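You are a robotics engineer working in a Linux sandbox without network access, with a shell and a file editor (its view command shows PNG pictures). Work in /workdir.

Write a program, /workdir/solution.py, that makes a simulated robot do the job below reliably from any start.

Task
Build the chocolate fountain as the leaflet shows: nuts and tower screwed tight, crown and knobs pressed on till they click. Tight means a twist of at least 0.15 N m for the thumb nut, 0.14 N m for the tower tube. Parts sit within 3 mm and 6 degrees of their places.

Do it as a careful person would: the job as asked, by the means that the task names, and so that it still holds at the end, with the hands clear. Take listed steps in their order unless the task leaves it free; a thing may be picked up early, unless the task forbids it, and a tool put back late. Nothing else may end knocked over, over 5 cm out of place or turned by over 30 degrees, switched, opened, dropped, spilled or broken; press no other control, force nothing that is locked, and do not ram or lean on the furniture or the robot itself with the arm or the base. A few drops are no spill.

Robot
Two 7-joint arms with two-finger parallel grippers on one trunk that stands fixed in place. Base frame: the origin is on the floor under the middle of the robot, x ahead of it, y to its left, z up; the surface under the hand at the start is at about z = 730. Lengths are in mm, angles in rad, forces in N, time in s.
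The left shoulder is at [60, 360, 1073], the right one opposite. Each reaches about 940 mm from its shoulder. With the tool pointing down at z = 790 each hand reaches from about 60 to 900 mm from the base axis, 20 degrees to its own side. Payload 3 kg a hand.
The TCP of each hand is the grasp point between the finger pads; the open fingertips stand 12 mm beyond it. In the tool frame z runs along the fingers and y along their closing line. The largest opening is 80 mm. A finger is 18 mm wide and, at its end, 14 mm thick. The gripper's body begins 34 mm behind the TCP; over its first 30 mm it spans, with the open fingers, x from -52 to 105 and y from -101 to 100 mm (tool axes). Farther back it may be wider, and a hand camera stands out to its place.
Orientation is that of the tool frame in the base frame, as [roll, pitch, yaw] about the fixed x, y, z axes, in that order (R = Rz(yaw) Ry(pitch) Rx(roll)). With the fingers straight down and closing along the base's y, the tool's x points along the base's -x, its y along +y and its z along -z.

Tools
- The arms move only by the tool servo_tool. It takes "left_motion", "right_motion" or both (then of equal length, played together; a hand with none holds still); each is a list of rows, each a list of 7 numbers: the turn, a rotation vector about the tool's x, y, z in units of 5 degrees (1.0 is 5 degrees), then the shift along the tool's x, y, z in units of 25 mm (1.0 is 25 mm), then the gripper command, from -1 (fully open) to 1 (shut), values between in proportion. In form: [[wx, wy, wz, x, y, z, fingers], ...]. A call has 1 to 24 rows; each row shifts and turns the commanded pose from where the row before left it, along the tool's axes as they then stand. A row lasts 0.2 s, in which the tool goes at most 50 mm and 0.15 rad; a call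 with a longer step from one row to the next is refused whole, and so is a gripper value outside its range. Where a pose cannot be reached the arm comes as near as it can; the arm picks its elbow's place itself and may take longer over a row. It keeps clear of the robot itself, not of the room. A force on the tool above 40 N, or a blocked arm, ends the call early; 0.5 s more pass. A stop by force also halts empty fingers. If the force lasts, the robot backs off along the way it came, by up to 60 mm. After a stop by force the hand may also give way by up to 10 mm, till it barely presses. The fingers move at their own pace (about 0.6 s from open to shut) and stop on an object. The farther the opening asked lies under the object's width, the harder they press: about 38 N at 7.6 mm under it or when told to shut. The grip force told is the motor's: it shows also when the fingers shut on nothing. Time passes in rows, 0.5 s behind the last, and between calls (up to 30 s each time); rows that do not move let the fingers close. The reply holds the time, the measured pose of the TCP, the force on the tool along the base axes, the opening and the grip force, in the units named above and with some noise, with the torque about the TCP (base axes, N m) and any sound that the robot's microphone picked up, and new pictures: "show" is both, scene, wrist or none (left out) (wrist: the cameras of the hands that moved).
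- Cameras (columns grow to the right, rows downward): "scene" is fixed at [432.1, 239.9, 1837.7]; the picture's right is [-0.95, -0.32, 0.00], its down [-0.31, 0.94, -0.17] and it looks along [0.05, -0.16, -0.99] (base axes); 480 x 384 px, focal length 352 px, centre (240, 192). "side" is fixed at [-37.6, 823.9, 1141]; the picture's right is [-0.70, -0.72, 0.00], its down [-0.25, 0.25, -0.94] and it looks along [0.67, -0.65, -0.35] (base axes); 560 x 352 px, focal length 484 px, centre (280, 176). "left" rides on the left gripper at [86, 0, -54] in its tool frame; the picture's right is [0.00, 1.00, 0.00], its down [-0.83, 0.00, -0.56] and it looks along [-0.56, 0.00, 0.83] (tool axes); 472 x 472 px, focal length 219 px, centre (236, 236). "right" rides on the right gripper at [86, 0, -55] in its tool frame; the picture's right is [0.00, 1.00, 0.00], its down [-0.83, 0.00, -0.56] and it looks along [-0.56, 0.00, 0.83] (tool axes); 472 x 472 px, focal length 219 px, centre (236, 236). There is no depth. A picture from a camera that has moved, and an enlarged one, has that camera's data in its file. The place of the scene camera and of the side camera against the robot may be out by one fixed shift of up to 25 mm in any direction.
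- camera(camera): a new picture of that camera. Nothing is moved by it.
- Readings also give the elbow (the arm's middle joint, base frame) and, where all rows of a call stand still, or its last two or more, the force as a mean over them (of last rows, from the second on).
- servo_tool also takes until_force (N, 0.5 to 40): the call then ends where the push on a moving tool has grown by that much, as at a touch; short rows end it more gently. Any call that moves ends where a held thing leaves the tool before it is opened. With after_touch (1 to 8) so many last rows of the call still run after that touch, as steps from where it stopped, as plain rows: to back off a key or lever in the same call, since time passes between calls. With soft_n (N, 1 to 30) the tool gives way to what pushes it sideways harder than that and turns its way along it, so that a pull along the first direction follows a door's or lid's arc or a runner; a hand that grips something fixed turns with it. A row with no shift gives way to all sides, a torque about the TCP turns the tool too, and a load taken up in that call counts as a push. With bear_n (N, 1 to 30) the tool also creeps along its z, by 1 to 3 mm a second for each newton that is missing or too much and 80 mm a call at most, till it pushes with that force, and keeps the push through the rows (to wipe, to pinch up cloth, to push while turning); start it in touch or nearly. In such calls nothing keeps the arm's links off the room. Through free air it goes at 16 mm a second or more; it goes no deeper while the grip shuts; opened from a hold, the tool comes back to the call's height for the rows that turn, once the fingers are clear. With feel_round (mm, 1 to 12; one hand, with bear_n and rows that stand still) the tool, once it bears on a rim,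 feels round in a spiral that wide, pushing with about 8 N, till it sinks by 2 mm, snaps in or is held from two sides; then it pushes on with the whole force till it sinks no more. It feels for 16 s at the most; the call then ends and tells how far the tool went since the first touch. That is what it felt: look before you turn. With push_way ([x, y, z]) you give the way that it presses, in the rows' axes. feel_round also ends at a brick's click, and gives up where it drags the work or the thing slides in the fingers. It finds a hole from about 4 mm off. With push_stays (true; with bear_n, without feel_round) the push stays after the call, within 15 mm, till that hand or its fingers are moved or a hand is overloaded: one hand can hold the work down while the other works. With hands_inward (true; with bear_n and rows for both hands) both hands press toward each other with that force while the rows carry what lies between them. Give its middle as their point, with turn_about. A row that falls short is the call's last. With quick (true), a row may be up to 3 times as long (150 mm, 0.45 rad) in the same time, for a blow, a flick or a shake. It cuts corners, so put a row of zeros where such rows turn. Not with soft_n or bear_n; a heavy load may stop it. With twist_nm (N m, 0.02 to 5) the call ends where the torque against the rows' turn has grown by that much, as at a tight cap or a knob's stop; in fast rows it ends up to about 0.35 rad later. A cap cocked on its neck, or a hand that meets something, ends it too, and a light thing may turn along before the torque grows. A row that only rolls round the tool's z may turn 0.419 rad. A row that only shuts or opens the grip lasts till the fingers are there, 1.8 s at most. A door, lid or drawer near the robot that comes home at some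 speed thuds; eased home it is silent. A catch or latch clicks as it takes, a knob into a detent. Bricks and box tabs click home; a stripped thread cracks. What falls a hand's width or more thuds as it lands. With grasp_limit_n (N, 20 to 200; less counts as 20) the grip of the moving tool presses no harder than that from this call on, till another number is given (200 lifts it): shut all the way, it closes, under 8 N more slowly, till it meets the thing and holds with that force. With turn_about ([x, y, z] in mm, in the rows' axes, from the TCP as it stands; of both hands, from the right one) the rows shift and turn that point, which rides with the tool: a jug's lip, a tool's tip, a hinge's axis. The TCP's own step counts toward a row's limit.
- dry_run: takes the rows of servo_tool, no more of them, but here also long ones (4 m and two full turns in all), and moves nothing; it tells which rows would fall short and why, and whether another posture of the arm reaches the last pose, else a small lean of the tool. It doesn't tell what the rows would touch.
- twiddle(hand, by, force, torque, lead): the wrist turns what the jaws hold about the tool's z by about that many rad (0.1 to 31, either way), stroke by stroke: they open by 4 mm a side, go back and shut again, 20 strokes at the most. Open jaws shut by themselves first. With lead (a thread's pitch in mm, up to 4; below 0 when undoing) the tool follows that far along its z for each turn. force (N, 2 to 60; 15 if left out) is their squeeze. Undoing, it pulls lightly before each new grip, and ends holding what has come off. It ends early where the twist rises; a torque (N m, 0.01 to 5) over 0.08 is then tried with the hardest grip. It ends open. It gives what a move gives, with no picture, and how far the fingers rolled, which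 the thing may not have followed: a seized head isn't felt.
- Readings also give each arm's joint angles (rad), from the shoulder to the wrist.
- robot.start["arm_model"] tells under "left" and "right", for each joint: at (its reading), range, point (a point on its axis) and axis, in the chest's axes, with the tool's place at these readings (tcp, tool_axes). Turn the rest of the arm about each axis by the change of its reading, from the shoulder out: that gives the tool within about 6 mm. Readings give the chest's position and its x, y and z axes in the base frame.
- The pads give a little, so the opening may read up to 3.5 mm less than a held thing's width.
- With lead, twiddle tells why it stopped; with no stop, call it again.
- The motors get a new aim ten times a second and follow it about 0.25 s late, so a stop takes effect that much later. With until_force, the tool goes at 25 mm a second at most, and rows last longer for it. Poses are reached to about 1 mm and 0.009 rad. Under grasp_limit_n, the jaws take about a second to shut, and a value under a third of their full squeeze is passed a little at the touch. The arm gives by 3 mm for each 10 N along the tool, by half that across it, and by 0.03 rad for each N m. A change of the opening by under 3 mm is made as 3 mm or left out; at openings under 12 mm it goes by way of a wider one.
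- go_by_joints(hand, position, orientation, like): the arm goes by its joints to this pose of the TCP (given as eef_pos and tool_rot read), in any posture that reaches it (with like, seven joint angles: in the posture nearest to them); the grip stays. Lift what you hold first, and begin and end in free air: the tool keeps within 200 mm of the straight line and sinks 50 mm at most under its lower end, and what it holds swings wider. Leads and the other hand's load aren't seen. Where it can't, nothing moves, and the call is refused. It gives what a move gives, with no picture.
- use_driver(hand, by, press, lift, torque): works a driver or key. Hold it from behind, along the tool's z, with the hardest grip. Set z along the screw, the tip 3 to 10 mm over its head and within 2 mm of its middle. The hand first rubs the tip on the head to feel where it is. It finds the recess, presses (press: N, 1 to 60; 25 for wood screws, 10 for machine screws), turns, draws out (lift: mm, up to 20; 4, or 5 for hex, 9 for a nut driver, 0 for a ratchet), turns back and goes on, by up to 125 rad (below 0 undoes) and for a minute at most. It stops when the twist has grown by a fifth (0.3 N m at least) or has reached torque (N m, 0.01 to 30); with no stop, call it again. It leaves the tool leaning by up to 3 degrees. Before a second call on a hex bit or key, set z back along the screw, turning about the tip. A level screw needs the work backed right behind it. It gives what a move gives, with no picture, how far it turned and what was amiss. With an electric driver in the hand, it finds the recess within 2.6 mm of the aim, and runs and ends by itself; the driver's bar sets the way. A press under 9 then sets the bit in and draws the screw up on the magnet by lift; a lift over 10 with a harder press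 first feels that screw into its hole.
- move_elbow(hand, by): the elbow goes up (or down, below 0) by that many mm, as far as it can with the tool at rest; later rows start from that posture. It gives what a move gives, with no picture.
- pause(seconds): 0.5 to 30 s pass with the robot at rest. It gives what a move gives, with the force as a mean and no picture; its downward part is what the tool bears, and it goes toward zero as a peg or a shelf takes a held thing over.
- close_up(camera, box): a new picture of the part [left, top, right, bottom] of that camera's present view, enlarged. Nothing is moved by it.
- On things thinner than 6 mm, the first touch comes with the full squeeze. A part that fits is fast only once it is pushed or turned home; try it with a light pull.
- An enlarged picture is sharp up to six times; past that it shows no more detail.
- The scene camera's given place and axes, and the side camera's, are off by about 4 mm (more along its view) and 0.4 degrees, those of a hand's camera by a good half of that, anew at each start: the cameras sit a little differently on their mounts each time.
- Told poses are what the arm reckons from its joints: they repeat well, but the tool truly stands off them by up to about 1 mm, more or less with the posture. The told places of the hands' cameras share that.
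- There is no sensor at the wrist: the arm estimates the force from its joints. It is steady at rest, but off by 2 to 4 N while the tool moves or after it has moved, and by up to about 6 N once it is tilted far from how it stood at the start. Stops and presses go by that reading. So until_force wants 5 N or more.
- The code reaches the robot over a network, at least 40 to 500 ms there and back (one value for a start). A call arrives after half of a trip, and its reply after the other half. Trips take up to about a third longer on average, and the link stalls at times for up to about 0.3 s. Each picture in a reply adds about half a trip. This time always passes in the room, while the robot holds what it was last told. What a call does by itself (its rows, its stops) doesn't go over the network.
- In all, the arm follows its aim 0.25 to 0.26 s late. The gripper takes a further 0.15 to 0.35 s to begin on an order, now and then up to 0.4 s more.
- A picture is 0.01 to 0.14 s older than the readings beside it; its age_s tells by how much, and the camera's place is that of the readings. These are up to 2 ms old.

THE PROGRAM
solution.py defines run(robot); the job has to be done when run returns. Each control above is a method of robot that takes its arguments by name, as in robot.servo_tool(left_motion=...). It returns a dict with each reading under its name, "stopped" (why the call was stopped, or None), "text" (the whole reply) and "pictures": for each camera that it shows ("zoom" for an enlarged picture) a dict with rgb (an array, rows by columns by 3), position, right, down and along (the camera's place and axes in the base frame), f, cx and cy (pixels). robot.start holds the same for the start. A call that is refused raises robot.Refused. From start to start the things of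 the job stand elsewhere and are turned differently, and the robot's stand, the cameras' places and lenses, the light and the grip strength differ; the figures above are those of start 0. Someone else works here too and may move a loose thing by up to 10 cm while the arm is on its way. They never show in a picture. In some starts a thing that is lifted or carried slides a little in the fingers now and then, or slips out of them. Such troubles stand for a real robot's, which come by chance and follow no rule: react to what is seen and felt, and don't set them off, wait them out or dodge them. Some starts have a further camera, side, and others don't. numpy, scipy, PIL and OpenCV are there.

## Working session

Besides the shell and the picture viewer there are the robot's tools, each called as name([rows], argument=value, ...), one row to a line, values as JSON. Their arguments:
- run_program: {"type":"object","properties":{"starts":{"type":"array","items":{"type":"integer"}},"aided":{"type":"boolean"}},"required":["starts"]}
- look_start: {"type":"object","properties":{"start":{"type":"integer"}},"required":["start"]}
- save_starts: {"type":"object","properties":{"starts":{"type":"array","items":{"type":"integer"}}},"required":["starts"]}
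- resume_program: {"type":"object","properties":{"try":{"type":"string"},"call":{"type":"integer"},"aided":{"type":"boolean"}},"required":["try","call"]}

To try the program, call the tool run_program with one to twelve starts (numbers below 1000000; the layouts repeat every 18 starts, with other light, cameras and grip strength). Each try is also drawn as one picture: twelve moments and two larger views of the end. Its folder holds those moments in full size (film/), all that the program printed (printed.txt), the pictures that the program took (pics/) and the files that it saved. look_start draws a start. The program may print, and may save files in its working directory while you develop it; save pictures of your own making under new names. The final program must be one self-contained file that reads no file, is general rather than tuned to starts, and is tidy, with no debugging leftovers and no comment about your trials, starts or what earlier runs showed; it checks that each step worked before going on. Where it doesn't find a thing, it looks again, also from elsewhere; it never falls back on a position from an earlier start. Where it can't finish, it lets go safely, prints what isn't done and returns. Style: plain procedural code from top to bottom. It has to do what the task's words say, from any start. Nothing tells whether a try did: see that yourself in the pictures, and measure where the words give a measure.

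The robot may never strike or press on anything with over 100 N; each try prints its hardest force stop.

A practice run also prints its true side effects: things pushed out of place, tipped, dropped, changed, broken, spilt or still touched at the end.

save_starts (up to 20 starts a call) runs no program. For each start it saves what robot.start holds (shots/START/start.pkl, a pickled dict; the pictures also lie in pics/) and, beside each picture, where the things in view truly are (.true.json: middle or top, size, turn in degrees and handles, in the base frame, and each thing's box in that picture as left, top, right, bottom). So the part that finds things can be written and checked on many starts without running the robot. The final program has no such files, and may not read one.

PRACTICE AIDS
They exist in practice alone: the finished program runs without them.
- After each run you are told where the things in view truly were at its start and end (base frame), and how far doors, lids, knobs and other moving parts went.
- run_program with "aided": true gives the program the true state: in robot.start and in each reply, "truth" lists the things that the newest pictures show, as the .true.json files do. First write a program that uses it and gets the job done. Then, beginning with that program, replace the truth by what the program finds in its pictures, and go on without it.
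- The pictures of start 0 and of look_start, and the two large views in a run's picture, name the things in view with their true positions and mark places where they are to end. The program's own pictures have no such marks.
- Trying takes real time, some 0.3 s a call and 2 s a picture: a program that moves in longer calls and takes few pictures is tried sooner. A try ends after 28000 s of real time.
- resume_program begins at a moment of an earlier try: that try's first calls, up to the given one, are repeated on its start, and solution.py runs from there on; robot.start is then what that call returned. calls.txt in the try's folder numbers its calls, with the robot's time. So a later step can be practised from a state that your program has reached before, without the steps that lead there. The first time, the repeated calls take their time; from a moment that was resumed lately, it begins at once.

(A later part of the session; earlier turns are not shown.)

```bash
cd /workdir && cat src/60_build.py; cat t62.py
```

```text
# ---------------------------------------------------------------- fitting parts to the fountain

def marks_for(kind, place):
    """What to aim by when fitting a part: an outline in the base's frame."""
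    fitted = dict(FOUNTAIN["on"])
    if kind.endswith("knob"):
        printed_ring = placed(outline([(16.4, 24), (14.25, 24)]), 0, np.diag([1, 1.11, 1]))
        return placed(joined(printed_ring, outline([(2, 35)])), place * (1, 1, 0), np.eye(3))
    if "tube" in fitted:
        return outline([(radius, z + fitted["tube"][2]) for radius, z in PARTS["tube"]["rings"]])
    if kind == "tube":
        return outline([(radius, z + fitted["foot"][2]) for radius, z in PARTS["foot"]["rings"]])
    free = [stud for stud in STUDS if all(apart(stud, there) > 5 for _, there in FOUNTAIN["on"])]
    return outline([(6, 62), (1.5, 75)] + [(1.7, 69.5, x, y) for x, y, _ in free], 0.6)


def onto_studs(camera, at, axes):
    """The base's axes, turned till its studs fall on what is grey on its red top."""
    shafts = np.array([stud + z * UP for stud in STUDS for z in (53, 57, 61)])
    yaws = np.arange(-0.9, 0.9, 0.01)
    reds = np.array([tints_at(camera, shafts @ (axes @ spin(yaw)).T + at)[:, 0].mean() for yaw in yaws])
    return axes @ spin(yaws[np.argmax(np.convolve(reds, [1] * 9 + [-2] * 9 + [1] * 9, "valid")) + 13])


def take_aim(hand, kind, place, axes):
    """Look at the fountain from above the place, with the tool turned so, and note where exactly it stands.

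    Tells if it was seen."""
    marks = marks_for(kind, place)
    swivel = (0.06 if kind == "basin" else 0.025) * (np.ptp(marks[0][:, :2], axis=0).max() > 45)
    for up, yaw in ((45, 0), (80, 0.5), (60, -0.6)):
        go_to_see(hand, on_base(marks[0]), spin(yaw) @ axes, up)
        camera = look(hand, on_base(marks[0]), 14)
        fits = [locate(camera, marks, FOUNTAIN["at"], FOUNTAIN["axes"], (3 * k, 3 * k, 0.3, 0, 0, swivel * k))
                for k in (1, 4)]
        at, base_axes, share = fits[fits[1][2] > fits[0][2] + 0.1]
        if kind == "basin":
            at, base_axes, share = locate(camera, marks, at, onto_studs(camera, at, base_axes), (2, 2, 0.3, 0, 0, 0.07))
        if share > 0.35:
            FOUNTAIN.update(at=np.append(at[:2], TABLE), axes=base_axes)
            return True
    return False


def seatings(hand, held, place, mouth, margin):
    """Ways to bring a held part to its place: their merit, its turn on the base, and the height to let it go at."""
    kind, posts = held["kind"], all_posts(hollow=np.hypot(*place[:2]) < 80)
    for yaw in np.radians(np.arange(0, 360, 120 if "holes" in PARTS[kind] else 15)):
        at, axes = tool_for(held, on_base(place), FOUNTAIN["axes"] @ spin(yaw))
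        if not in_reach(hand, at + UP * (mouth + 12 - place[2]), axes, 0.1 * margin):
            continue
        for rise in np.arange(0, mouth - place[2] - 12, 3.0) if kind.endswith(("tier", "sleeve")) else [0.0]:
            room = clearance(hand, at + UP * rise, axes, opening_for(kind), posts)
            if room > (2.5 if rise else margin) and in_reach(hand, at + UP * rise, axes, 0.1 * margin):
                yield min(room, 12) * (rise == 0) - rise / 3 - strain(hand, at, axes), spin(yaw), place[2] + rise
                break


def bring(hand, kind, place, mouth):
    """Carry the held part to just above where it first meets the fountain. Returns the height to lower it to."""
    ways = list(seatings(hand, HELD[hand], place, mouth, 0.5))
    if not ways:
        raise Trouble(f"the {kind} cannot be brought to its place")
    _, turned, lowest = max(ways, key=lambda way: way[0])
    if not take_aim(hand, kind, place, tool_for(HELD[hand], on_base(place), FOUNTAIN["axes"] @ turned)[1]):
        raise Trouble(f"the place for the {kind} was not seen")
    check_hold(hand)
    above = on_base(np.append(place[:2], mouth + 5)), FOUNTAIN["axes"] @ turned
    travel(hand, *tool_for(HELD[hand], *above))
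    check_hold(hand)
    settle(hand, *tool_for(HELD[hand], *above))
    return TABLE + lowest


def feel_round(hand):
    play(hand, still(hand, 3), bear_n=8, feel_round=3, push_way=[float(each) for each in -UP @ pose(hand)[1]])


def insert(hand, height):
    """Lower the held part into its place, feeling round for the way in if it stands on a rim."""
    kind = HELD[hand]["kind"]
    if lower(hand, height - (0 if kind.endswith(("tier", "sleeve", "seal")) else 3)) > 6:
        feel_round(hand)
    check_grip(hand)
    if held_pose(hand)[0][2] > height + 4:
        raise Trouble(f"the {kind} does not go into its place")


def screw_home(hand, kind, place, height):
    """Turn a part that stands so high over its place to the end of its thread, and once more after it feels tight.

    If the base slides on the table meanwhile, the hand goes with it."""
    (pitch, length), (level, width), tight = THREADS[kind], PARTS[kind]["grip"], False
    for _ in range(int(length / pitch) + 5):
        settle(hand, on_base(place) + UP * (height + level + 2), plumb(hand))
        angle = 3.0 + float(height) / pitch * 2 * np.pi if tight else 8.0
        reply = call("twiddle", hand=hand, by=angle, force=30, torque=TIGHT, lead=pitch)
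        JAWS[hand] = NOW[hand + "_opening"]
        if JAWS[hand] < width - 5:
            break
        FOUNTAIN["at"] = FOUNTAIN["at"] + (pose(hand)[0] - on_base(place)) * (1, 1, 0)
        if tight:
            break
        height = max(height - pitch * reply.get("fingers rolled", 0.0) / (2 * np.pi), 0.0)
        tight = "twist" in (reply["stopped"] or "") and height < 1.2
    at, axes = pose(hand)
    back = spin(np.clip(wrist_roll(hand), -2, 2) - wrist_roll(hand))
    play(hand, rows_through(hand, [(at + 35 * UP, axes), (at + 35 * UP, back @ axes)], 20.0) + still(hand, 2))
    if not tight:
        raise Trouble(f"the {kind} did not get tight")


def clicked():
    return "snap" in NOW["sounds"] or "click" in NOW["sounds"]


def press_on(hand, height):
    """Push the held part onto its seat, as hard as the grip bears."""
    NOW["sounds"] = ""
    if lower(hand, height - 6, 7, 1.5, 13) > 14:
        feel_round(hand)
    if HELD[hand]["kind"] == "crown" and not clicked():
        lower(hand, height - 6, 15, 1.5, 13)


def press_home(hand, kind, place):
    """Press on a part's top with the fingertips till it clicks."""
    top = on_base(place) + UP * (height_of(kind) + 12)
    set_jaws(hand, 35 * (kind == "crown"))
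    settle(hand, top + 14 * UP, plumb(hand))
    for force in (30, 30, 36):
        if not clicked():
            glide(hand, top - 14 * UP, step=1.5, until_force=force)
    glide(hand, top + 20 * UP)
    set_jaws(hand, opening_for(kind))
    if not clicked():
        raise Trouble(f"the {kind} did not click")


def seat_errors(hand, kind, place, near):
    """Look at a part on the fountain, from up to three poses. Yields how far from its place it is seen."""
    column = [(radius, low + there[2] - place[2], high + there[2] - place[2])
              for name, there in FOUNTAIN["on"] if name in LONG for radius, low, high in PARTS[name]["drums"]]
    slack = 3 if kind == "auger" else 1
    for up, yaw in ((0, 0), (50, 0.7), (70, -1.2))[not near:]:
        if up:
            JAWS[hand] = 80.0
            top = outline(PARTS[kind]["rings"][:1])[0] + place
            go_to_see(hand, on_base(top), spin(yaw) @ plumb(hand), up)
        eye, shape = (eye_of(hand) - on_base(place)) @ FOUNTAIN["axes"], outline(PARTS[kind]["rings"])
        if kind == "auger":
            shape = turned_outline(eye, [(6.6, 100, 141.5)])
            shape = tuple(array[shape[0][:, 2] > 122] for array in shape)
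        elif column and not place[:2].any():
            shape = unhidden(shape, eye, column)
        camera = look(hand, on_base(shape[0] + place), 14)
        at, _, share = locate(camera, shape, on_base(place), FOUNTAIN["axes"], (slack, slack, 10, 0, 0, 0))
        if share > (0.3 if near else 0.45):
            yield at - on_base(place)


def is_seated(kind, error):
    """Whether a part that is seen so far from its place sits there. The auger's top has play in the tube."""
    return np.linalg.norm(error) < (6 if kind == "auger" else 3)


def finish(hand, kind, place, height):
    """Screw or press home a part that stands so high over its place, and see that it sits there."""
    if kind in THREADS:
        screw_home(hand, kind, place, height)
    elif kind in CLICKING and not clicked():
        press_home(hand, kind, place)
    if kind not in THREADS and not any(is_seated(kind, error) for error in seat_errors(hand, kind, place, True)):
        raise Trouble(f"the {kind} does not sit at its place")
    FOUNTAIN["on"].append((kind, place))
    FOUNTAIN.pop("left at", None)
    NOW["sounds"] = ""


def fit(kind, place, mouth):
    """Do one step of the leaflet."""
    hand = fetch(kind, lambda hand, held: held["axes"][2, 2] > -0.5 or any(seatings(hand, held, place, mouth, 2.5)))
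    if HELD[hand]["axes"][2, 2] > -0.5:
        hand = pass_over(hand)
    thread = THREADS[kind][1] if kind in THREADS else 0
    height = bring(hand, kind, place, mouth) + thread
    (press_on if kind in CLICKING else insert)(hand, height)
    let_go(hand, 0 if thread else 35)
    FOUNTAIN["left at"] = on_base(place)
    finish(hand, kind, place, thread)


def colour_share(camera, points, kind, floor):
    """The share of these points that have the part's colour, judged against that of the basin's floor."""
    table = np.median(tints_at(camera, floor), axis=0) - np.mean(METAL, axis=0)
    return PARTS[kind]["colour"] == METAL or (off_colour(tints_at(camera, points) - table, kind) < 0.1).mean()


def is_mounted(thing):
    """Whether this is a part that has been fitted, or a nut that sits on a stud."""
    kind, middle = thing["kind"], middle_of(thing)
    on_stud = kind in THREADS and is_upright(thing["axes"]) and any(apart(stud, middle) < 8 for stud in on_base(STUDS))
    return on_stud or any(name == kind and apart(on_base(place), middle) < 15 for name, place in FOUNTAIN["on"])


def search_basin(hand, kind):
    """Look for a part that has fallen into the basin, or onto the base. Adds it to THINGS and tells if it was found."""
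    spots = itertools.product(range(-66, 67, 3), repeat=2)
    floor = on_base([(x, y, BASIN_FLOOR + 8) for x, y in spots if np.hypot(x, y) < 68])
    for yaw in (0.0, 1.2):
        go_to_see(hand, floor, facing(bearing(FOUNTAIN["at"] - SHOULDER[hand]) + WRIST_MIDDLE[hand] + yaw), 100)
        camera, sightings = look(hand, floor, 25 + radius_of(kind)), []
        for x, y in itertools.product(range(-60, 61, 20), repeat=2):
            spot = on_base((x, y, BASIN_FLOOR + 8))
            around = floor[np.linalg.norm(floor - spot, axis=1) < 15]
            if np.hypot(x, y) < 75 and colour_share(camera, around, kind, floor) > 0.2:
                at, axes, share = find_fallen(camera, kind, spot, 12.0, 10.0)
                thing = {"kind": kind, "at": at, "axes": axes, "score": share}
                body = 0.8 * rims_at(thing) + 0.2 * middle_of(thing)
                credible = mistakes_about(thing) < 2 and colour_share(camera, body, kind, floor) > 0.6
                if credible and not is_mounted(thing):
                    sightings.append(thing)
        best = max(sightings, key=lambda thing: thing["score"], default=None)
        if best and best["score"] > 0.5 and in_basin(best):
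            THINGS[:] = [thing for thing in THINGS if thing["kind"] != kind or not in_basin(thing)] + [best]
            return True
    return False


def take_up_again(kind, place):
    """Go on with a step whose part was let go or lost over the fountain. Tells if the part was found there."""
    hand = min(HANDS, key=lambda hand: apart(on_base(place), SHOULDER[hand]))
    make_way_for(hand)
    JAWS[hand] = 80.0
    if apart(FOUNTAIN["left at"], on_base(place)) < 25 and "holes" not in PARTS[kind]:
        if kind == "thumb nut":
            take_aim(hand, kind, place, plumb(hand))
        for error in seat_errors(hand, kind, place, False):
            if is_seated(kind, error) or np.hypot(*error[:2]) < 3 and kind in (*THREADS, *CLICKING):
                JAWS[hand] = opening_for(kind)
                above = on_base(place) + UP * (PARTS[kind]["grip"][0] + 40)
                travel(hand, above, plumb(hand))
                finish(hand, kind, place, max(error[2], 0))
                return True
    low = kind in ("basin", "seal", "foot", "thumb nut")
    return low and apart(FOUNTAIN["left at"], FOUNTAIN["at"]) < 130 and search_basin(hand, kind)


# ---------------------------------------------------------------- the job

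def begin(robot):
    NOW.update(robot.start, robot=robot, sounds="")
    for hand in HANDS:
        picture, (at, axes) = robot.start["pictures"][hand], pose(hand)
        LENS[hand] = {"at": (np.array(picture["position"]) - at) @ axes, "f": picture["f"],
                      "axes": axes.T @ np.column_stack([picture["right"], picture["down"], picture["along"]]),
                      "centre": np.array([picture["cx"], picture["cy"]], float),
                      "size": np.array(picture["rgb"].shape[1::-1], float)}
        MOUNT[hand], JAWS[hand] = np.zeros(6), 80.0


def clear_hands():
    """Put down what the hands hold, and take them away from the table."""
    for hand in sorted(HANDS, key=lambda hand: hand in HELD):
        for _ in range(3):
            try:
                at, axes = pose(hand)
                if hand in HELD and gripping(hand):
                    glide(hand, *drawn_in(hand, np.append(at[:2], max(at[2] + 20, TABLE + 260)), axes), step=15.0)
                    check_hold(hand)
                    set_down(hand)
                elif hand in HELD:
                    FOUNTAIN["left at"] = held_pose(hand)[0]
                    FALLEN.add(HELD.pop(hand)["kind"])
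                park(hand)
                break
            except (Trouble, NOW["robot"].Refused) as trouble:
                print(trouble)
        if hand in HELD:
            lower(hand, TABLE - 3, step=5.0)
            let_go(hand, 100.0)


def run(robot):
    begin(robot)
    for shift in 3 * [(0, 0, 0), (60, 50, 0), (-30, -60, -30), (90, -20, -40)]:
        try:
            if not ("left at" in FOUNTAIN and take_up_again(*steps_left()[0][:2])):
                survey([kind for kind, _, _ in steps_left()], np.array(shift, float))
            for hand in HANDS:
                if not MOUNT[hand].any():
                    calibrate(hand)
            for step in steps_left():
                if step[0] in ("basin", "thumb nut", "tube", "large tier"):
                    move_cornered_parts()
                fit(*step)
        except (Trouble, robot.Refused) as trouble:
            print(trouble)
        clear_hands()
        if not steps_left():
            print("The fountain is built.")
            return
    print("Not fitted:", ", ".join(kind for kind, _, _ in steps_left()))
exec(open('off.py').read())
n,st,now=pickle.load(open('runs/049_start341/ck_15.pkl','rb'))
for k,v in st.items():
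    if k=='X': continue
    g=globals()[k]; g.clear(); g.extend(v) if isinstance(g,list) else g.update(v)
NOW.update(now); THINGS.clear()
t=dict(kind='white knob',at=np.array([818,-42,730.]),axes=np.eye(3))
posts=all_posts(t); R=[]
for a,A,c,f in grasps(t):
    h=grip_on(t,a,A); o=opening_round(h)
    for hand in HANDS:
        if in_reach(hand,a,A) and in_reach(hand,a+45*UP,A): R.append((round(float(clearance(hand,a,A,o,posts)),1),round(float(tip_height(a,A,o)),1),hand[0],A[:,2].round(2).tolist(),A[:,0].round(2).tolist(),round(c)))
print(len(R))
for r in sorted(R,reverse=True)[:7]: print(r)
print([np.round(p).tolist() for p in posts if apart(p,t['at'])<130 and p[3]>750][:14])
print('----')
import collections
C=collections.Counter()
for a,A,c,f in grasps(t):
    if in_reach('right',a,A) and in_reach('right',a+45*UP,A) and c<15:
        g=[clearance('right',a,A,37,posts[i:i+1]) for i in range(len(posts))]; i=int(np.argmin(g))
        C[(tuple(posts[i].round().tolist()),round(float(np.arccos(-A[2,2])),1),round(g[i]/5)*5)]+=1
for k,v in C.most_common(12): print(k,v)
print([round(float(np.linalg.norm(wrist_of('right',np.array([818,-42,748.]),facing(0,l*np.cross(heading(0.4),UP))))),1) for l in (0,.1,.2,.3)])
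```

```bash
cd /workdir && cut -c1-150 runs/054_start423/calls.txt | sed -n 200,345p; cat src/40_survey.py
```

```text
200 772.9 s servo_tool
201 774.9 s servo_tool
202 777.0 s servo_tool
203 779.0 s servo_tool
204 779.1 s close_up
205 779.2 s close_up
206 779.3 s close_up
207 779.4 s close_up
208 779.5 s close_up
209 779.6 s close_up
210 779.7 s close_up
211 779.8 s close_up
212 813.1 s servo_tool
213 816.7 s servo_tool
214 817.2 s dry_run
215 820.2 s servo_tool
216 820.2 s close_up
217 823.7 s close_up
218 826.9 s servo_tool
219 829.5 s servo_tool
220 830.8 s servo_tool
221 832.3 s servo_tool
222 833.7 s servo_tool
223 833.8 s close_up
224 833.9 s close_up
225 834.0 s close_up
226 834.1 s close_up
227 834.1 s close_up
228 834.2 s close_up
229 834.3 s close_up
230 834.4 s close_up
231 867.0 s servo_tool
232 870.0 s servo_tool
233 873.2 s servo_tool
234 874.4 s servo_tool
235 875.9 s servo_tool
236 877.3 s servo_tool
237 877.4 s close_up
238 877.5 s close_up
239 877.6 s close_up
240 877.7 s close_up
241 877.8 s close_up
242 877.9 s close_up
243 878.0 s close_up
244 878.1 s close_up
245 910.7 s servo_tool
246 913.0 s servo_tool
247 913.4 s dry_run
248 917.2 s servo_tool
249 917.3 s close_up
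250 921.1 s close_up
251 924.6 s servo_tool
252 927.8 s servo_tool
253 929.2 s servo_tool
254 931.4 s servo_tool
255 933.6 s servo_tool
256 933.7 s close_up
257 933.8 s close_up
258 933.9 s close_up
259 934.0 s close_up
260 934.1 s close_up
261 934.2 s close_up
262 934.3 s close_up
263 934.4 s close_up
264 967.2 s servo_tool
265 970.9 s servo_tool
266 973.8 s servo_tool
267 975.0 s servo_tool
268 976.5 s servo_tool
269 977.9 s servo_tool
270 977.9 s close_up
271 978.0 s close_up
272 978.2 s close_up
273 978.2 s close_up
274 978.4 s close_up
275 978.5 s close_up
276 978.5 s close_up
277 978.6 s close_up
278 1011.2 s servo_tool
279 1014.0 s servo_tool
280 1014.4 s dry_run
281 1014.5 s dry_run
282 1014.6 s dry_run
283 1014.6 s dry_run
284 1014.7 s dry_run
285 1019.5 s servo_tool
286 1019.6 s close_up
287 1023.6 s close_up
288 1028.6 s servo_tool
289 1031.3 s servo_tool
290 1033.3 s servo_tool
291 1035.5 s servo_tool
292 1037.0 s servo_tool
293 1037.0 s close_up
294 1037.1 s close_up
295 1037.2 s close_up
296 1037.3 s close_up
297 1037.4 s close_up
298 1037.5 s close_up
299 1037.6 s close_up
300 1037.7 s close_up
301 1071.0 s servo_tool
302 1074.0 s servo_tool
303 1074.7 s dry_run
304 1077.5 s servo_tool
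305 1077.6 s close_up
306 1083.5 s servo_tool
307 1085.9 s servo_tool
308 1087.8 s servo_tool
309 1090.0 s servo_tool
310 1091.5 s servo_tool
311 1091.6 s close_up
312 1091.7 s close_up
313 1091.8 s close_up
314 1091.8 s close_up
315 1092.0 s close_up
316 1092.1 s close_up
317 1092.1 s close_up
318 1092.2 s close_up
319 1124.8 s servo_tool
320 1127.2 s servo_tool
321 1130.0 s servo_tool
322 1132.0 s servo_tool
323 1134.2 s servo_tool
324 1135.4 s servo_tool
325 1135.5 s close_up
326 1135.5 s close_up
327 1135.6 s close_up
328 1135.8 s close_up
329 1135.8 s close_up
330 1135.9 s close_up
331 1136.0 s close_up
332 1136.1 s close_up
333 1168.9 s servo_tool
334 1171.7 s servo_tool
335 1172.3 s dry_run
336 1172.3 s dry_run
337 1172.4 s dry_run
338 1172.5 s dry_run
339 1172.5 s dry_run
340 1178.7 s servo_tool
341 1180.4 s servo_tool
342 1180.4 s close_up
343 1184.0 s close_up
344 1189.7 s servo_tool
345 1190.7 s servo_tool
# ---------------------------------------------------------------- surveying the table

def raised_points(cameras):
    """Points of whatever stands above the table, from three pictures taken a little apart."""
    greys = []
    for camera in cameras:
        light = np.log(camera["rgb"] + 20)
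        greys.append(cv2.GaussianBlur(light, (0, 0), 0.8) - cv2.GaussianBlur(light, (0, 0), 5))
    first = cameras[0]
    rows, columns = first["rgb"].shape[:2]
    pixels = np.stack(np.meshgrid(np.arange(columns), np.arange(int(0.8 * rows))), -1) + 0.5
    rays = (np.dstack([(pixels - first["centre"]) / first["f"], np.ones(pixels.shape[:2])]) @ first["axes"].T)
    rays = (rays / np.maximum(-rays[..., 2:], 0.05)).astype(np.float32)
    depths = (first["at"][2] - TABLE) / np.arange(0.38, 2.6, 0.025)
    own = sample(greys[0], pixels)
    costs = np.zeros((len(depths), *pixels.shape[:2]), np.float32)
    for cost, depth in zip(costs, depths):
        for camera, grey in zip(cameras[1:], greys[1:]):
            cost += cv2.blur(abs(sample(grey, project(camera, first["at"] + rays * depth)) - own).sum(2), (7, 7))
    best = costs.argmin(0)
    points = first["at"] + rays * depths[best][..., None]
    rival = np.where(abs(np.arange(len(depths))[:, None, None] - best) > 3, costs, np.inf).min(0)
    sure = (costs.min(0) + 0.02 < 0.6 * rival) & (abs(cv2.medianBlur(best.astype(np.uint8), 5) - best) < 2)
    for camera in cameras:
        sure &= in_view(camera, points)
    sure = cv2.morphologyEx(sure.astype(np.uint8), cv2.MORPH_OPEN, np.ones((3, 3))) > 0
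    return points[sure & (points[..., 2] > TABLE + 18)]


def tints(rgb):
    """Red against green, green against blue, and brightness, as logarithms."""
    red, green, blue = np.moveaxis(np.log(rgb + 8), -1, 0)
    return np.stack([red - green, green - blue, green], -1)


def tints_at(camera, points):
    return tints(sample(camera["rgb"], project(camera, points)[None])[0])


def overhead(camera):
    """The picture redrawn on a level just over the table, a pixel to a millimetre: rows along x, columns along y."""
    xs, ys = np.arange(220.0, 1060.0), np.round(camera["at"][1]) + np.arange(-390.0, 390.0)
    grid = np.stack(np.broadcast_arrays(xs[:, None], ys[None, :], TABLE + 15), -1)
    rgb = sample(cv2.GaussianBlur(camera["rgb"], (0, 0), 0.5), project(camera, grid))
    seen = in_view(camera, grid)
    tint = tints(rgb)
    wood = np.median(tint[180:560, 240:540][seen[180:560, 240:540]], axis=0)
    return {"grid": grid, "edges": edge_map(rgb) * seen[..., None], "tint": tint, "seen": seen, "wood": wood}


def ring_scores(camera, view, rings):
    """For each place in the overhead view, how well a part with these rings would lie on edges there."""
    eye, grid = camera["at"], view["grid"]
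    total, count = np.zeros(grid.shape[:2], np.float32), 0
    for radius, z in rings:
        scale = (eye[2] - grid[0, 0, 2]) / (eye[2] - TABLE - z)
        size = int(radius * scale) + 2
        across, along = np.meshgrid(*2 * [np.arange(-size, size + 1.0)])
        band = np.maximum(1 - abs(np.hypot(across, along) - radius * scale), 0)
        double = 2 * np.arctan2(along, across)
        score = sum(cv2.filter2D(view["edges"][..., k], -1, band * wave(double) / band.sum())
                    for k, wave in enumerate((np.cos, np.sin)))
        total += sample(score, (eye + (grid - eye) * scale - grid[0, 0])[..., 1::-1] + 0.5)
        count += 1
    return total / count


def peaks(score, gap, least, most):
    found = np.argwhere((score == cv2.dilate(score, np.ones((gap, gap)))) & (score > least))
    return [tuple(index) for index in found[np.argsort(-score[tuple(found.T)])][:most]]


def colour_amiss(camera, kind, at, wood):
    """How far the colour at this place is from that of the part; much, if no bare table is round it."""
    part = PARTS[kind]
    around = tints_at(camera, outline([(core_of(kind) + 12, 0)])[0] + at)
    bare = (abs(around[:, 0] - wood[0]) < 0.17) & (around[:, 1] > wood[1] - 0.28)
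    if bare.mean() < 0.3:
        return 1.0
    table = np.append(wood[:2], np.median(around[bare, 2]))
    colour = np.median(tints_at(camera, outline([part["spot"]])[0] + at), axis=0) - table
    return off_colour(colour, kind)


def standing_parts(camera, view, kinds):
    """Where low parts of these kinds seem to stand: by their rings, their colour and their whole outline."""
    found = []
    for kind in kinds:
        score = ring_scores(camera, view, PARTS[kind]["rings"])
        places = [(index, np.append(view["grid"][index][:2], TABLE)) for index in peaks(score, 21, 0.4, 30)]
        ranked = sorted(((score[index] - colour_amiss(camera, kind, at, view["wood"]), at) for index, at in places),
                        key=lambda entry: -entry[0])
        for merit, at in ranked[:5 if kind in ("thumb nut", "sleeve") else 2]:
            if merit > 0.4:
                at, axes, share = find_part(camera, kind, at, np.eye(3), 2.0, 2.0)
                found.append({"kind": kind, "at": np.append(at[:2], TABLE), "axes": axes, "score": (merit + share) / 2})
    return found


def lying_parts(camera, view, raised, kinds):
    """Where the tube or the auger seems to lie: a pale bar that its outline fits."""
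    grid = view["grid"][::3, ::3]
    grey = np.clip((view["wood"] - view["tint"])[..., :2].sum(2) / 0.5, 0, 1) * view["seen"]
    grey = cv2.blur(grey.astype(np.float32), (3, 3))[::3, ::3].copy()
    for thing in THINGS:
        grey[np.linalg.norm(grid - thing["at"] - 15 * UP, axis=2) < core_of(thing["kind"]) + 3] = 0
    across, along = np.meshgrid(*2 * [np.arange(-84.0, 85.0, 3.0)])
    angles, scores = np.radians(np.arange(0, 180, 6)), []
    for angle in angles:
        u, v = along * np.cos(angle) + across * np.sin(angle), across * np.cos(angle) - along * np.sin(angle)
        bar, left, right, ends = (cv2.filter2D(grey, -1, mask / mask.sum()) for mask in (
            (abs(u) < 60) & (abs(v) < 10), (abs(u) < 60) & (abs(v - 25) < 5), (abs(u) < 60) & (abs(v + 25) < 5),
            (abs(abs(u) - 76) < 8) & (abs(v) < 10)))
        scores.append(bar - 0.5 * np.minimum(left, right) - 0.2 * (left + right) - 0.4 * ends)
    found, best = [], np.max(scores, 0)
    for index, kind, way in itertools.product(peaks(best, 13, 0.2, 20 if kinds & FALLEN else 5), kinds, (0, np.pi)):
        angle = way + angles[np.argmax([score[index] for score in scores])]
        guess = resting(kind, spin(angle) @ turn((0, RESTS[kind][0], 0)), np.append(grid[index][:2], TABLE))
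        at, axes, share = find_part(camera, kind, guess["at"], guess["axes"], 13.0, 1.0)
        local = (raised - at) @ axes
        support = ((np.hypot(local[:, 0], local[:, 1]) < 24) & (abs(local[:, 2] - 62) < 62)).sum()
        score = 0.7 * share + 0.3 * best[index] + 0.2 * (min(support / 300, 1) if kind == "tube" else share)
        found.append({"kind": kind, "at": at, "axes": axes, "score": score})
    return found


def tall_parts(camera, raised, kinds, before):
    """Where the auger or the tube seems to stand: something tall and thin that its outline fits."""
    tall = raised[(raised[:, 2] > TABLE + 60) & (raised[:, 2] < TABLE + 165)]
    tall = tall[np.linalg.norm((tall - camera["at"])[:, :2], axis=1) < 480]
    _, first, counts = np.unique(tall[:, :2] // 12, axis=0, return_index=True, return_counts=True)
    spots = []
    for middle in tall[first[counts > 4]]:
        distance = np.linalg.norm((tall - middle)[:, :2], axis=1)
        near = tall[distance < 32]
        if (distance < 65).sum() < 1.4 * len(near) and all(apart(middle, spot) > 35 for _, spot in spots):
            spots.append((np.percentile(near[:, 2], 90), np.median(near, axis=0)))
    found = []
    for _, spot in sorted(spots, key=lambda entry: -entry[0])[:4]:
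        bare = any(thing["kind"] == "auger" and apart(thing["at"], spot) < 25 and thing["at"][2] < TABLE + 6
                   for thing in before)
        for kind in set(LONG) & set(kinds):
            level = TABLE + 12 * (kind == "auger" and not bare)
            at, axes, share = find_part(camera, kind, np.append(spot[:2], level), np.eye(3), 14.0)
            found.append({"kind": kind, "at": at, "axes": axes, "score": share})
    return found


def off_colour(tint, kind):
    return abs(tint - np.clip(tint, *PARTS[kind]["colour"])) @ (2.0, 2.0, 0.7)


def disc(radius):
    return (np.hypot(*np.meshgrid(*2 * [np.arange(-50.0, 51.0)])) < radius).astype(np.float32)


def stray_parts(camera, view, kinds):
    """Where parts of these kinds may have fallen: patches of their colour on the table that their outline fits."""
    tint = view["tint"] - view["wood"]
    bare = ((abs(tint[..., 0]) < 0.17) & (tint[..., 1] > -0.28) & view["seen"]).astype(np.float32)
    tint[..., 2] -= cv2.blur(tint[..., 2] * bare, (81, 81)) / (cv2.blur(bare, (81, 81)) + 1e-3)
    found = []
    for kind in kinds:
        inner, outer = disc(core_of(kind) + 3), disc(core_of(kind) + 22) - disc(core_of(kind) + 10)
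        match = ((off_colour(tint, kind) < 0.1) & view["seen"]).astype(np.float32)
        score = cv2.filter2D(match, -1, inner / inner.sum()) * cv2.filter2D(bare - match, -1, outer / outer.sum())
        for index in peaks(cv2.GaussianBlur(score, (0, 0), 2), 31, 0.15, 8):
            at, axes, share = find_fallen(camera, kind, np.append(view["grid"][index][:2], TABLE), 8.0, 0.5)
            found.append({"kind": kind, "at": at, "axes": axes, "score": share + 0.25 * score[index]})
    return found


def stand_posts(camera, auger):
    """Posts for the auger's stand: its cup, its board and the peg on that."""
    corners = np.array([(-30, -30, 0), (108, -30, 0), (108, 30, 0), (-30, 30, 0)], float)
    edges = [(np.linspace(a, b, 20), np.tile((b - a) / np.linalg.norm(b - a), (20, 1)))
             for a, b in zip(corners, np.roll(corners, 1, axis=0))]
    at, axes, share = locate(camera, joined(*edges, outline([(11, 21.5, 76, 0)])), auger["at"], np.eye(3),
                             (3, 3, 0, 0, 0, np.pi), pivot=auger["at"])
    posts = [(x, y, 11, 0) for x in np.linspace(-20, 98, 8) for y in (-20, 0, 20)] + [(76, 0, 13, 22)]
    return posts_at([(0, 0, 18.5, 33)] + posts * (share > 0.3), at, axes)


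def wide_views(shift):
    """Both cameras look over the table from three places, and then closely. Returns their four pictures each."""
    views = {hand: [] for hand in HANDS}
    for x, out, lean in ((400, 0, -0.25), (490, 0, -0.25), (400, 90, -0.25), (450, 0, 0.15)):
        rows = {}
        for hand, side in zip(HANDS, (1, -1)):
            axes = facing(0, (0, lean, 0))
            at = np.array([x, 30 + side * (250 + out), TABLE + 500]) + shift - axes @ LENS[hand]["at"]
            rows[hand] = rows_through(hand, route(hand, pose(hand), (at, axes), TABLE + 330))
        count = max(len(each) for each in rows.values())
        rows = {hand: each + still(hand, count - len(each)) for hand, each in rows.items()}
        for first in range(0, count, 24):
            reply = call("servo_tool", show="wrist" if lean < 0 and first + 24 >= count else "none",
                         **{hand + "_motion": each[first:first + 24] for hand, each in rows.items()})
        for hand in HANDS:
            if lean < 0:
                views[hand].append(camera_from(reply["pictures"][hand], hand))
                continue
            side = 0.36 * LENS[hand]["size"][0]
            tiles = [[call("close_up", camera=hand, box=[x, y, x + side, y + side])["pictures"]["zoom"]
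                      for x in LENS[hand]["centre"][0] - np.array([side, 0])] for y in (0.0, side)]
            whole = np.vstack([np.hstack([tile["rgb"] for tile in row]) for row in tiles])
            views[hand].append(camera_from(dict(tiles[0][0], rgb=whole), hand))
    return views


def base_yaw(camera, at):
    """Which way the base is turned: its dark panel lies on its -x side."""
    patch = np.array([(x, y, 24.0) for x in range(-135, -85, 10) for y in range(-55, 56, 10)])
    yaws = np.radians(np.arange(0, 360, 2))
    reds = [np.minimum(tints_at(camera, patch @ spin(yaw).T + at) @ (2, 2, 1), 6.0).mean() for yaw in yaws]
    return yaws[np.argmin(reds)]


def find_base(cameras):
    """Note where the base stands, unless it is still where it was measured to be."""
    kind = "base with basin" if FOUNTAIN["on"] else "base"
    sightings = [(thing, camera) for camera, view in cameras for thing in standing_parts(camera, view, [kind])]
    if not sightings or any(apart(thing["at"], FOUNTAIN["at"]) < 9 for thing, _ in sightings if "at" in FOUNTAIN):
        return
    best = max((thing for thing, _ in sightings), key=lambda thing: thing["score"])
    base, camera = min(((thing, camera) for thing, camera in sightings if apart(thing["at"], best["at"]) < 20),
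                       key=lambda entry: abs(entry[0]["at"][1] - entry[1]["at"][1]))
    FOUNTAIN.update(at=base["at"], axes=spin(base_yaw(camera, base["at"])))
    rings = outline([(radius, 24) for radius in range(12, 21)])[0]
    reds = [np.percentile(tints_at(camera, on_base(rings + pin))[:, 0], 90) for pin in PINS]
    FOUNTAIN.setdefault("pins", {"red knob": PINS[np.argmax(reds)], "white knob": PINS[np.argmin(reds)]})


def mistakes_about(thing):
    return sum(kind == thing["kind"] and apart(at, thing["at"]) < 12 for kind, at in MISTAKEN)


def admit(sightings, least, wanted, before):
    """Add the most credible sightings to THINGS, as far as such parts are missing and there is room for them."""
    def credit(thing):
        again = any(other["kind"] == thing["kind"] and apart(middle_of(other), middle_of(thing)) < 15
                    for other in before)
        beyond = min(apart(middle_of(thing), shoulder) for shoulder in SHOULDER.values()) - 820
        return thing["score"] + 0.25 * again - 0.35 * mistakes_about(thing) - max(beyond, 0) / 400

    for thing in sorted(sightings, key=credit, reverse=True):
        missing = wanted.count(thing["kind"]) > sum(other["kind"] == thing["kind"] for other in THINGS)
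        taken = [*fountain_posts(FOUNTAIN["on"]), *(post for other in THINGS for post in posts_of(other, True))]
        room = all(apart(middle_of(thing), post) > post[2] + core_of(thing["kind"]) - 14 for post in taken)
        if thing["score"] > least and missing and room:
            THINGS.append(thing)


def take_stock(views, wanted):
    """Fill THINGS and CLUTTER from the wide views. A part that is hidden now is taken to be where it was last seen."""
    raised = np.vstack([raised_points(views[hand][:3]) for hand in HANDS])
    cameras = [(views[hand][3], overhead(views[hand][3])) for hand in HANDS]
    find_base(cameras)
    if "at" not in FOUNTAIN:
        raise Trouble("the base was not found")
    before = [dict(thing, score=1.0) for thing in THINGS if not mistakes_about(thing)]
    THINGS.clear()
    tall = [thing for camera, _ in cameras for thing in tall_parts(camera, raised, wanted, before)]
    low = [thing for camera, view in cameras for thing in standing_parts(camera, view, set(wanted) - {"tube", "auger"})]
    strays = FALLEN & set(wanted) & set(RESTS) - set(LONG)
    low += [thing for camera, view in cameras for thing in stray_parts(camera, view, strays)]
    if "auger" not in FALLEN:
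        admit([thing for thing in tall if thing["kind"] == "auger"], 0.33, wanted, before)
    admit(low, 0.45, wanted, before)
    toppled = {"tube", *FALLEN} & set(LONG) & set(wanted)
    lying = [thing for camera, view in cameras for thing in lying_parts(camera, view, raised, toppled)]
    admit(tall + lying, 0.33, wanted, before)
    admit(before, 0.0, wanted, [])

    known = np.array([*fountain_posts(FOUNTAIN["on"]), *(post for thing in THINGS for post in posts_of(thing))])
    gaps = np.hypot(raised[:, :1] - known[:, 0], raised[:, 1:2] - known[:, 1]) - known[:, 2]
    raised = raised[gaps.min(1) > np.where(raised[:, 2] < TABLE + 45, 32, 16)]
    cells, cell, counts = np.unique(raised[:, :2] // 12, axis=0, return_inverse=True, return_counts=True)
    CLUTTER[:] = [(*(cells[k] + 0.5) * 12, 4.0, np.percentile(raised[cell.ravel() == k, 2], 75))
                  for k in np.flatnonzero(counts > 3)]
    for thing in THINGS:
        if thing["kind"] == "auger" and is_upright(thing["axes"]) and thing["at"][2] > TABLE + 6:
            camera, _ = min(cameras, key=lambda entry: apart(entry[0]["at"], thing["at"]))
            FOUNTAIN["stand"] = stand_posts(camera, thing)
    CLUTTER.extend(FOUNTAIN.get("stand", []))


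def survey(wanted, shift):
    take_stock(wide_views(shift), wanted)
    for hand in HANDS:
        park(hand)
```

```bash
cd /workdir && cat off.py; cat sh.sh; cat build.py; cat ed.py; cat e11.py; cat e16.py; ls runs/054_start423/pics | tail -60 | tr '\n' ' '
```

```text
import glob,json,pickle,time
exec(''.join(open(f).read() for f in sorted(glob.glob('/workdir/src/*.py'))))
np.set_printoptions(precision=2,suppress=True,linewidth=170)
from PIL import Image
def ldjson(n,mount,opening=80):
    p=json.load(open(n+'.json')); p['rgb']=np.array(Image.open(n+'.png').convert('RGB'))
    return p
def ldcam(f):
    c=pickle.load(open(f,'rb')); c['rgb']=cv2.imdecode(c['rgb'],1).astype(np.float32); c['size']=np.array(c['rgb'].shape[1::-1]); return c
def draw(c,P,size=472):
    im=np.ascontiguousarray(c['rgb'][...,::-1].astype(np.uint8))
    for q in project(c,P)-0.5:
        if abs(q).max()<3000: cv2.circle(im,(int(q[0]*8),int(q[1]*8)),8,(0,255,0),-1,cv2.LINE_AA,3)
    return cv2.resize(im,(size,size),interpolation=cv2.INTER_AREA)
def sheet(L,cols,out='/workdir/v/a.png'):
    L=list(L)
    while len(L)%cols: L.append(L[0]*0)
    cv2.imwrite(out,np.vstack([np.hstack(L[i:i+cols]) for i in range(0,len(L),cols)]))
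def truth(s):
    th={}
    for f in glob.glob(f'/workdir/shots/{s%18}/pics/*.true.json'):
        for t in json.load(open(f))['things']: th[(t['name'],tuple(t['centre']))]=t
    return list(th.values())
def scan(c,at,A,z,r0,r1):
    L=np.sqrt(c['rgb'].mean(2)+10); rs=np.arange(r0,r1,.05); an=np.linspace(0,6.28,180)
    P=at+np.stack([rs[:,None]*np.cos(an),rs[:,None]*np.sin(an),z+0*rs[:,None]*an],-1)@A.T
    g=abs(np.gradient(sample(L,project(c,P)),axis=0)); g=np.minimum(g,np.percentile(g,90)).mean(1)
    return [(round(float(rs[i]),2),round(float(g[i]/g.max()),2)) for i in range(3,len(g)-3) if g[i]==g[i-3:i+4].max() and g[i]>.5*g.max()]
#!/bin/bash
# sh.sh run cols size pattern
cd /workdir/runs/$1; python3 ../../mos.py ../../v/a.png $2 $3 ${@:4}
"""build.py [exp.py|-|final] [run_dir checkpoint]"""
import sys,glob,pickle
src=''.join(open(f).read() for f in sorted(glob.glob('/workdir/src/*.py')))
if sys.argv[1]!='final':
    ck=None
    if len(sys.argv)>2:
        ck=open(f'/workdir/runs/{sys.argv[2]}/ck_{sys.argv[3]}.pkl','rb').read()
        if len(sys.argv)>4: ck=pickle.dumps((int(sys.argv[4]),*pickle.loads(ck)[1:]))
        print('resume try',sys.argv[2],'call',pickle.loads(ck)[0])
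    src+=f'\n_RESUME={ck!r}\n'+open('/workdir/dev_tail.py').read()+open(sys.argv[1]).read()
open('/workdir/solution.py','w').write(src)
compile(src,'s','exec')
def sub(f,a,b):
    f='/workdir/src/'+f if f[0].isdigit() else f
    import glob; f=glob.glob(f+'*')[0] if not f.endswith('.py') else f
    s=open(f).read(); assert s.count(a)==1,(f,s.count(a),a); open(f,'w').write(s.replace(a,b))
def func(f,name,new):
    import glob,re; f=glob.glob('/workdir/src/'+f+'*')[0]; s=open(f).read()
    m=re.search(r'^def '+name+r'\(.*?(?=\n\n\n|\n*\Z)',s,re.S|re.M); assert m,name
    open(f,'w').write(s[:m.start()]+new.strip('\n')+s[m.end():])
import traceback
QUICK=False
_fit=fit
def note(e):
    log('!! TROUBLE',e); X['n']=X.get('n',0)+1
    if X['n']>=7: raise RuntimeError('dev stop')
def fit(kind,place,mouth):
    log('--',kind,'t',NOW['t'])
    try: _fit(kind,place,mouth)
    except Trouble as e: note(e); raise
    checkpoint(f'{len(FOUNTAIN["on"]):02d}')
_tu=take_up_again
def take_up_again(kind,place):
    log('-- (again',kind,FOUNTAIN['left at'],')')
    try: r=_tu(kind,place)
    except Trouble as e: note(e); raise
    log('-- (again found',r,[(t['kind'],t['at'],t['axes'][:,2],t['score']) for t in THINGS if in_basin(t)],')'); return r
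_survey=survey
def survey(w,s):
    _survey(w,s); log('SURVEY',[(t['kind'],t['at'][:2].round().tolist(),round(float(t['score']),2)) for t in THINGS],'MISSING',[k for k in set(w) if w.count(k)>sum(t['kind']==k for t in THINGS)])
_cal=calibrate
def calibrate(h):
    try: _cal(h)
    except Trouble as e: note(e); raise
_finish=finish
def finish(hand,kind,place,height):
    if QUICK and kind=='thumb nut' and len(FOUNTAIN['on'])!=3+int(LENS['left']['f'])%3:
        at, axes = pose(hand); excess = wrist_roll(hand) - np.clip(wrist_roll(hand), -2, 2)
        play(hand, rows_through(hand, [(at + 35 * UP, axes), (at + 35 * UP, spin(-excess) @ axes)], 20.0) + still(hand, 2))
        FOUNTAIN['on'].append((kind,place)); FOUNTAIN.pop('left at',0); return
    _finish(hand,kind,place,height)
_se=seat_errors
def seat_errors(hand,kind,place,near):
    n=NOW['robot'].n
    for e in _se(hand,kind,place,near):
        if np.linalg.norm(e)>2.2 or NOW['robot'].n>n+1: log('?? SEAT',kind,e,'calls',NOW['robot'].n-n)
        yield e
_run=run
_begin=begin
def begin(robot):
    if not _RESUME: _begin(robot)
def run(robot):
    dev_begin(robot); NOW['sounds']=''
    try: _run(NOW['robot'])
    except Exception: log(traceback.format_exc()[-900:]); print('EXC',traceback.format_exc()[-200:])
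    log('END',len(FOUNTAIN['on']),NOW['t'])
_sd=set_down
def set_down(hand):
    log('-- (set down',HELD[hand]['kind'],')'); r=_sd(hand); log('   put at',r['at']); return r
_mc=move_cornered_parts
def move_cornered_parts():
    try: _mc()
    except Trouble as e: note(f'early {e}'); raise
_pu=pick_up
def pick_up(h,thing,at,axes):
    log('   pick',thing['kind'],h,at,'lean',round(np.linalg.norm(lean_of(-axes[:,2])),2),'room',round(clearance(h,at,axes,opening_for(thing['kind']),all_posts(thing)),1)); return _pu(h,thing,at,axes)
_ch=check_hold
def check_hold(h):
    a=HELD[h]; _ch(h); b=HELD[h]; d=np.linalg.norm(a['at']-b['at']); t=np.degrees(np.linalg.norm(np.cross(a['axes'][:,2],b['axes'][:,2])))
    if a is b: log('?? HOLD not seen',a['kind'])
    elif d>2 or t>3: log('?? HOLD moved',a['kind'],b['at']-a['at'],round(t,1))
import traceback
QUICK=True
_fit=fit
def note(e):
    log('!! TROUBLE',e); X['n']=X.get('n',0)+1
    if X['n']>=9: raise RuntimeError('dev stop')
def fit(kind,place,mouth):
    log('--',kind,'t',NOW['t'])
    try: _fit(kind,place,mouth)
    except Trouble as e: note(e); raise
    checkpoint(f'{len(FOUNTAIN["on"]):02d}')
_tu=take_up_again
def take_up_again(kind,place):
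    log('-- (again',kind,FOUNTAIN['left at'],')')
    try: r=_tu(kind,place)
    except Trouble as e: note(e); raise
    log('-- (again found',r,[(t['kind'],t['at'],t['axes'][:,2],t['score']) for t in THINGS if in_basin(t)],')'); return r
_survey=survey
def survey(w,s):
    _survey(w,s); log('SURVEY',[(t['kind'],t['at'][:2].round().tolist(),round(float(t['score']),2)) for t in THINGS],'MISSING',[k for k in set(w) if w.count(k)>sum(t['kind']==k for t in THINGS)])
_cal=calibrate
def calibrate(h):
    try: _cal(h)
    except Trouble as e: note(e); raise
_finish=finish
def finish(hand,kind,place,height):
    if QUICK and kind=='thumb nut' and len(FOUNTAIN['on'])!=3+int(LENS['left']['f'])%3:
        at, axes = pose(hand); excess = wrist_roll(hand) - np.clip(wrist_roll(hand), -2, 2)
        play(hand, rows_through(hand, [(at + 35 * UP, axes), (at + 35 * UP, spin(-excess) @ axes)], 20.0) + still(hand, 2))
        FOUNTAIN['on'].append((kind,place)); FOUNTAIN.pop('left at',0); return
    _finish(hand,kind,place,height)
_se=seat_errors
def seat_errors(hand,kind,place,near):
    n=NOW['robot'].n
    for e in _se(hand,kind,place,near):
        if np.linalg.norm(e)>2.2 or NOW['robot'].n>n+1: log('?? SEAT',kind,e,'calls',NOW['robot'].n-n)
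        yield e
_run=run
_begin=begin
def begin(robot):
    if not _RESUME: _begin(robot)
def run(robot):
    dev_begin(robot); NOW['sounds']=''
    try: _run(NOW['robot'])
    except Exception: log(traceback.format_exc()[-900:]); print('EXC',traceback.format_exc()[-200:])
    log('END',len(FOUNTAIN['on']),NOW['t'])
_sd=set_down
def set_down(hand):
    log('-- (set down',HELD[hand]['kind'],')'); r=_sd(hand); log('   put at',r['at']); return r
_mc=move_cornered_parts
def move_cornered_parts():
    try: _mc()
    except Trouble as e: note(f'early {e}'); raise
_pu=pick_up
def pick_up(h,thing,at,axes):
    log('   pick',thing['kind'],h,at,'lean',round(np.linalg.norm(lean_of(-axes[:,2])),2),'room',round(clearance(h,at,axes,opening_round(grip_on(thing,at,axes)),all_posts(thing)),1)); return _pu(h,thing,at,axes)
_ch=check_hold
def check_hold(h):
    a=HELD[h]; _ch(h); b=HELD[h]; d=np.linalg.norm(a['at']-b['at']); t=np.degrees(np.linalg.norm(np.cross(a['axes'][:,2],b['axes'][:,2])))
    if a is b: log('?? HOLD not seen',a['kind'])
    elif d>2 or t>3: log('?? HOLD moved',a['kind'],b['at']-a['at'],round(t,1))

_best_rest=best_rest
def misplace(hand,where):
    global best_rest
    kind=HELD[hand]['kind']; held=HELD[hand]; rnd=np.random.default_rng(int(NOW['t']*10))
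    log('-- (misplace',kind,where,')')
    if where=='table':
        best_rest=lambda held: facing(0)@turn((0,1.0,0))@held['axes']
        try: t=_sd(hand)
        finally: best_rest=_best_rest
        THINGS.pop(); FOUNTAIN['left at']=middle_of(t)
    else:
        lean=0.5 if kind=='thumb nut' else 0.0; posts=all_posts(hollow=True); opts=[]
        for a in np.radians([60,180,300]):
            spot=on_base((20 if kind=='foot' else 46)*heading(a)+(75 if kind=='foot' else 53)*UP)
            for yaw in np.radians(np.arange(0,360,15)):
                t=resting(kind,facing(yaw)@turn((0,lean,0))@held['axes'],spot); at,axes=tool_for(held,t['at'],t['axes'])
                if in_reach(hand,at,axes): opts.append((min(clearance(hand,at+UP,axes,opening_for(kind),posts),8)-0.3*strain(hand,at,axes)+2*rnd.random(),at,axes,t))
        _,at,axes,t=max(opts,key=lambda o:o[0])
        travel(hand,at+25*UP,axes); lower(hand,t['at'][2]+0.5); let_go(hand,50.0); FOUNTAIN['left at']=t['at']
    log('   misplaced at',middle_of(t)); FALLEN.add(kind)
    raise Trouble('dev misplaced '+kind)
_fetch=fetch
SETS=[{'thumb nut':'basin','auger':'table','white knob':'table'},{'seal':'basin','thumb nut':'table','crown':'table'},{'thumb nut':'basin','seal':'basin','crown':'table'},{'thumb nut':'table','auger':'table','crown':'table'}]
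def fetch(kind,suits):
    hand=_fetch(kind,suits)
    todo=X.setdefault('todo',dict(SETS[int(sum(NOW['robot'].start['pictures']['left']['rgb'].ravel()[:997].astype(int)))%4]))
    if kind in todo and (kind!='thumb nut' or len(FOUNTAIN['on'])==3+int(sum(NOW['robot'].start['pictures']['right']['rgb'].ravel()[:997].astype(int)))%3): misplace(hand,todo.pop(kind))
    return hand
348_left.json 348_left.png 348_right.json 348_right.png 349_left.json 349_left.png 349_right.json 349_right.png 350_left.json 350_left.png 350_right.json 350_right.png 352_zoom.json 352_zoom.png 353_zoom.json 353_zoom.png 354_zoom.json 354_zoom.png 355_zoom.json 355_zoom.png 356_zoom.json 356_zoom.png 357_zoom.json 357_zoom.png 358_zoom.json 358_zoom.png 359_zoom.json 359_zoom.png 362_left.json 362_left.png 362_right.json 362_right.png 363_left.json 363_left.png 363_right.json 363_right.png 365_left.json 365_left.png 365_right.json 365_right.png 367_zoom.json 367_zoom.png 368_zoom.json 368_zoom.png 369_zoom.json 369_zoom.png 370_zoom.json 370_zoom.png 371_zoom.json 371_zoom.png 372_zoom.json 372_zoom.png 373_zoom.json 373_zoom.png 374_zoom.json 374_zoom.png 384_zoom.json 384_zoom.png 385_zoom.json 385_zoom.png 
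```

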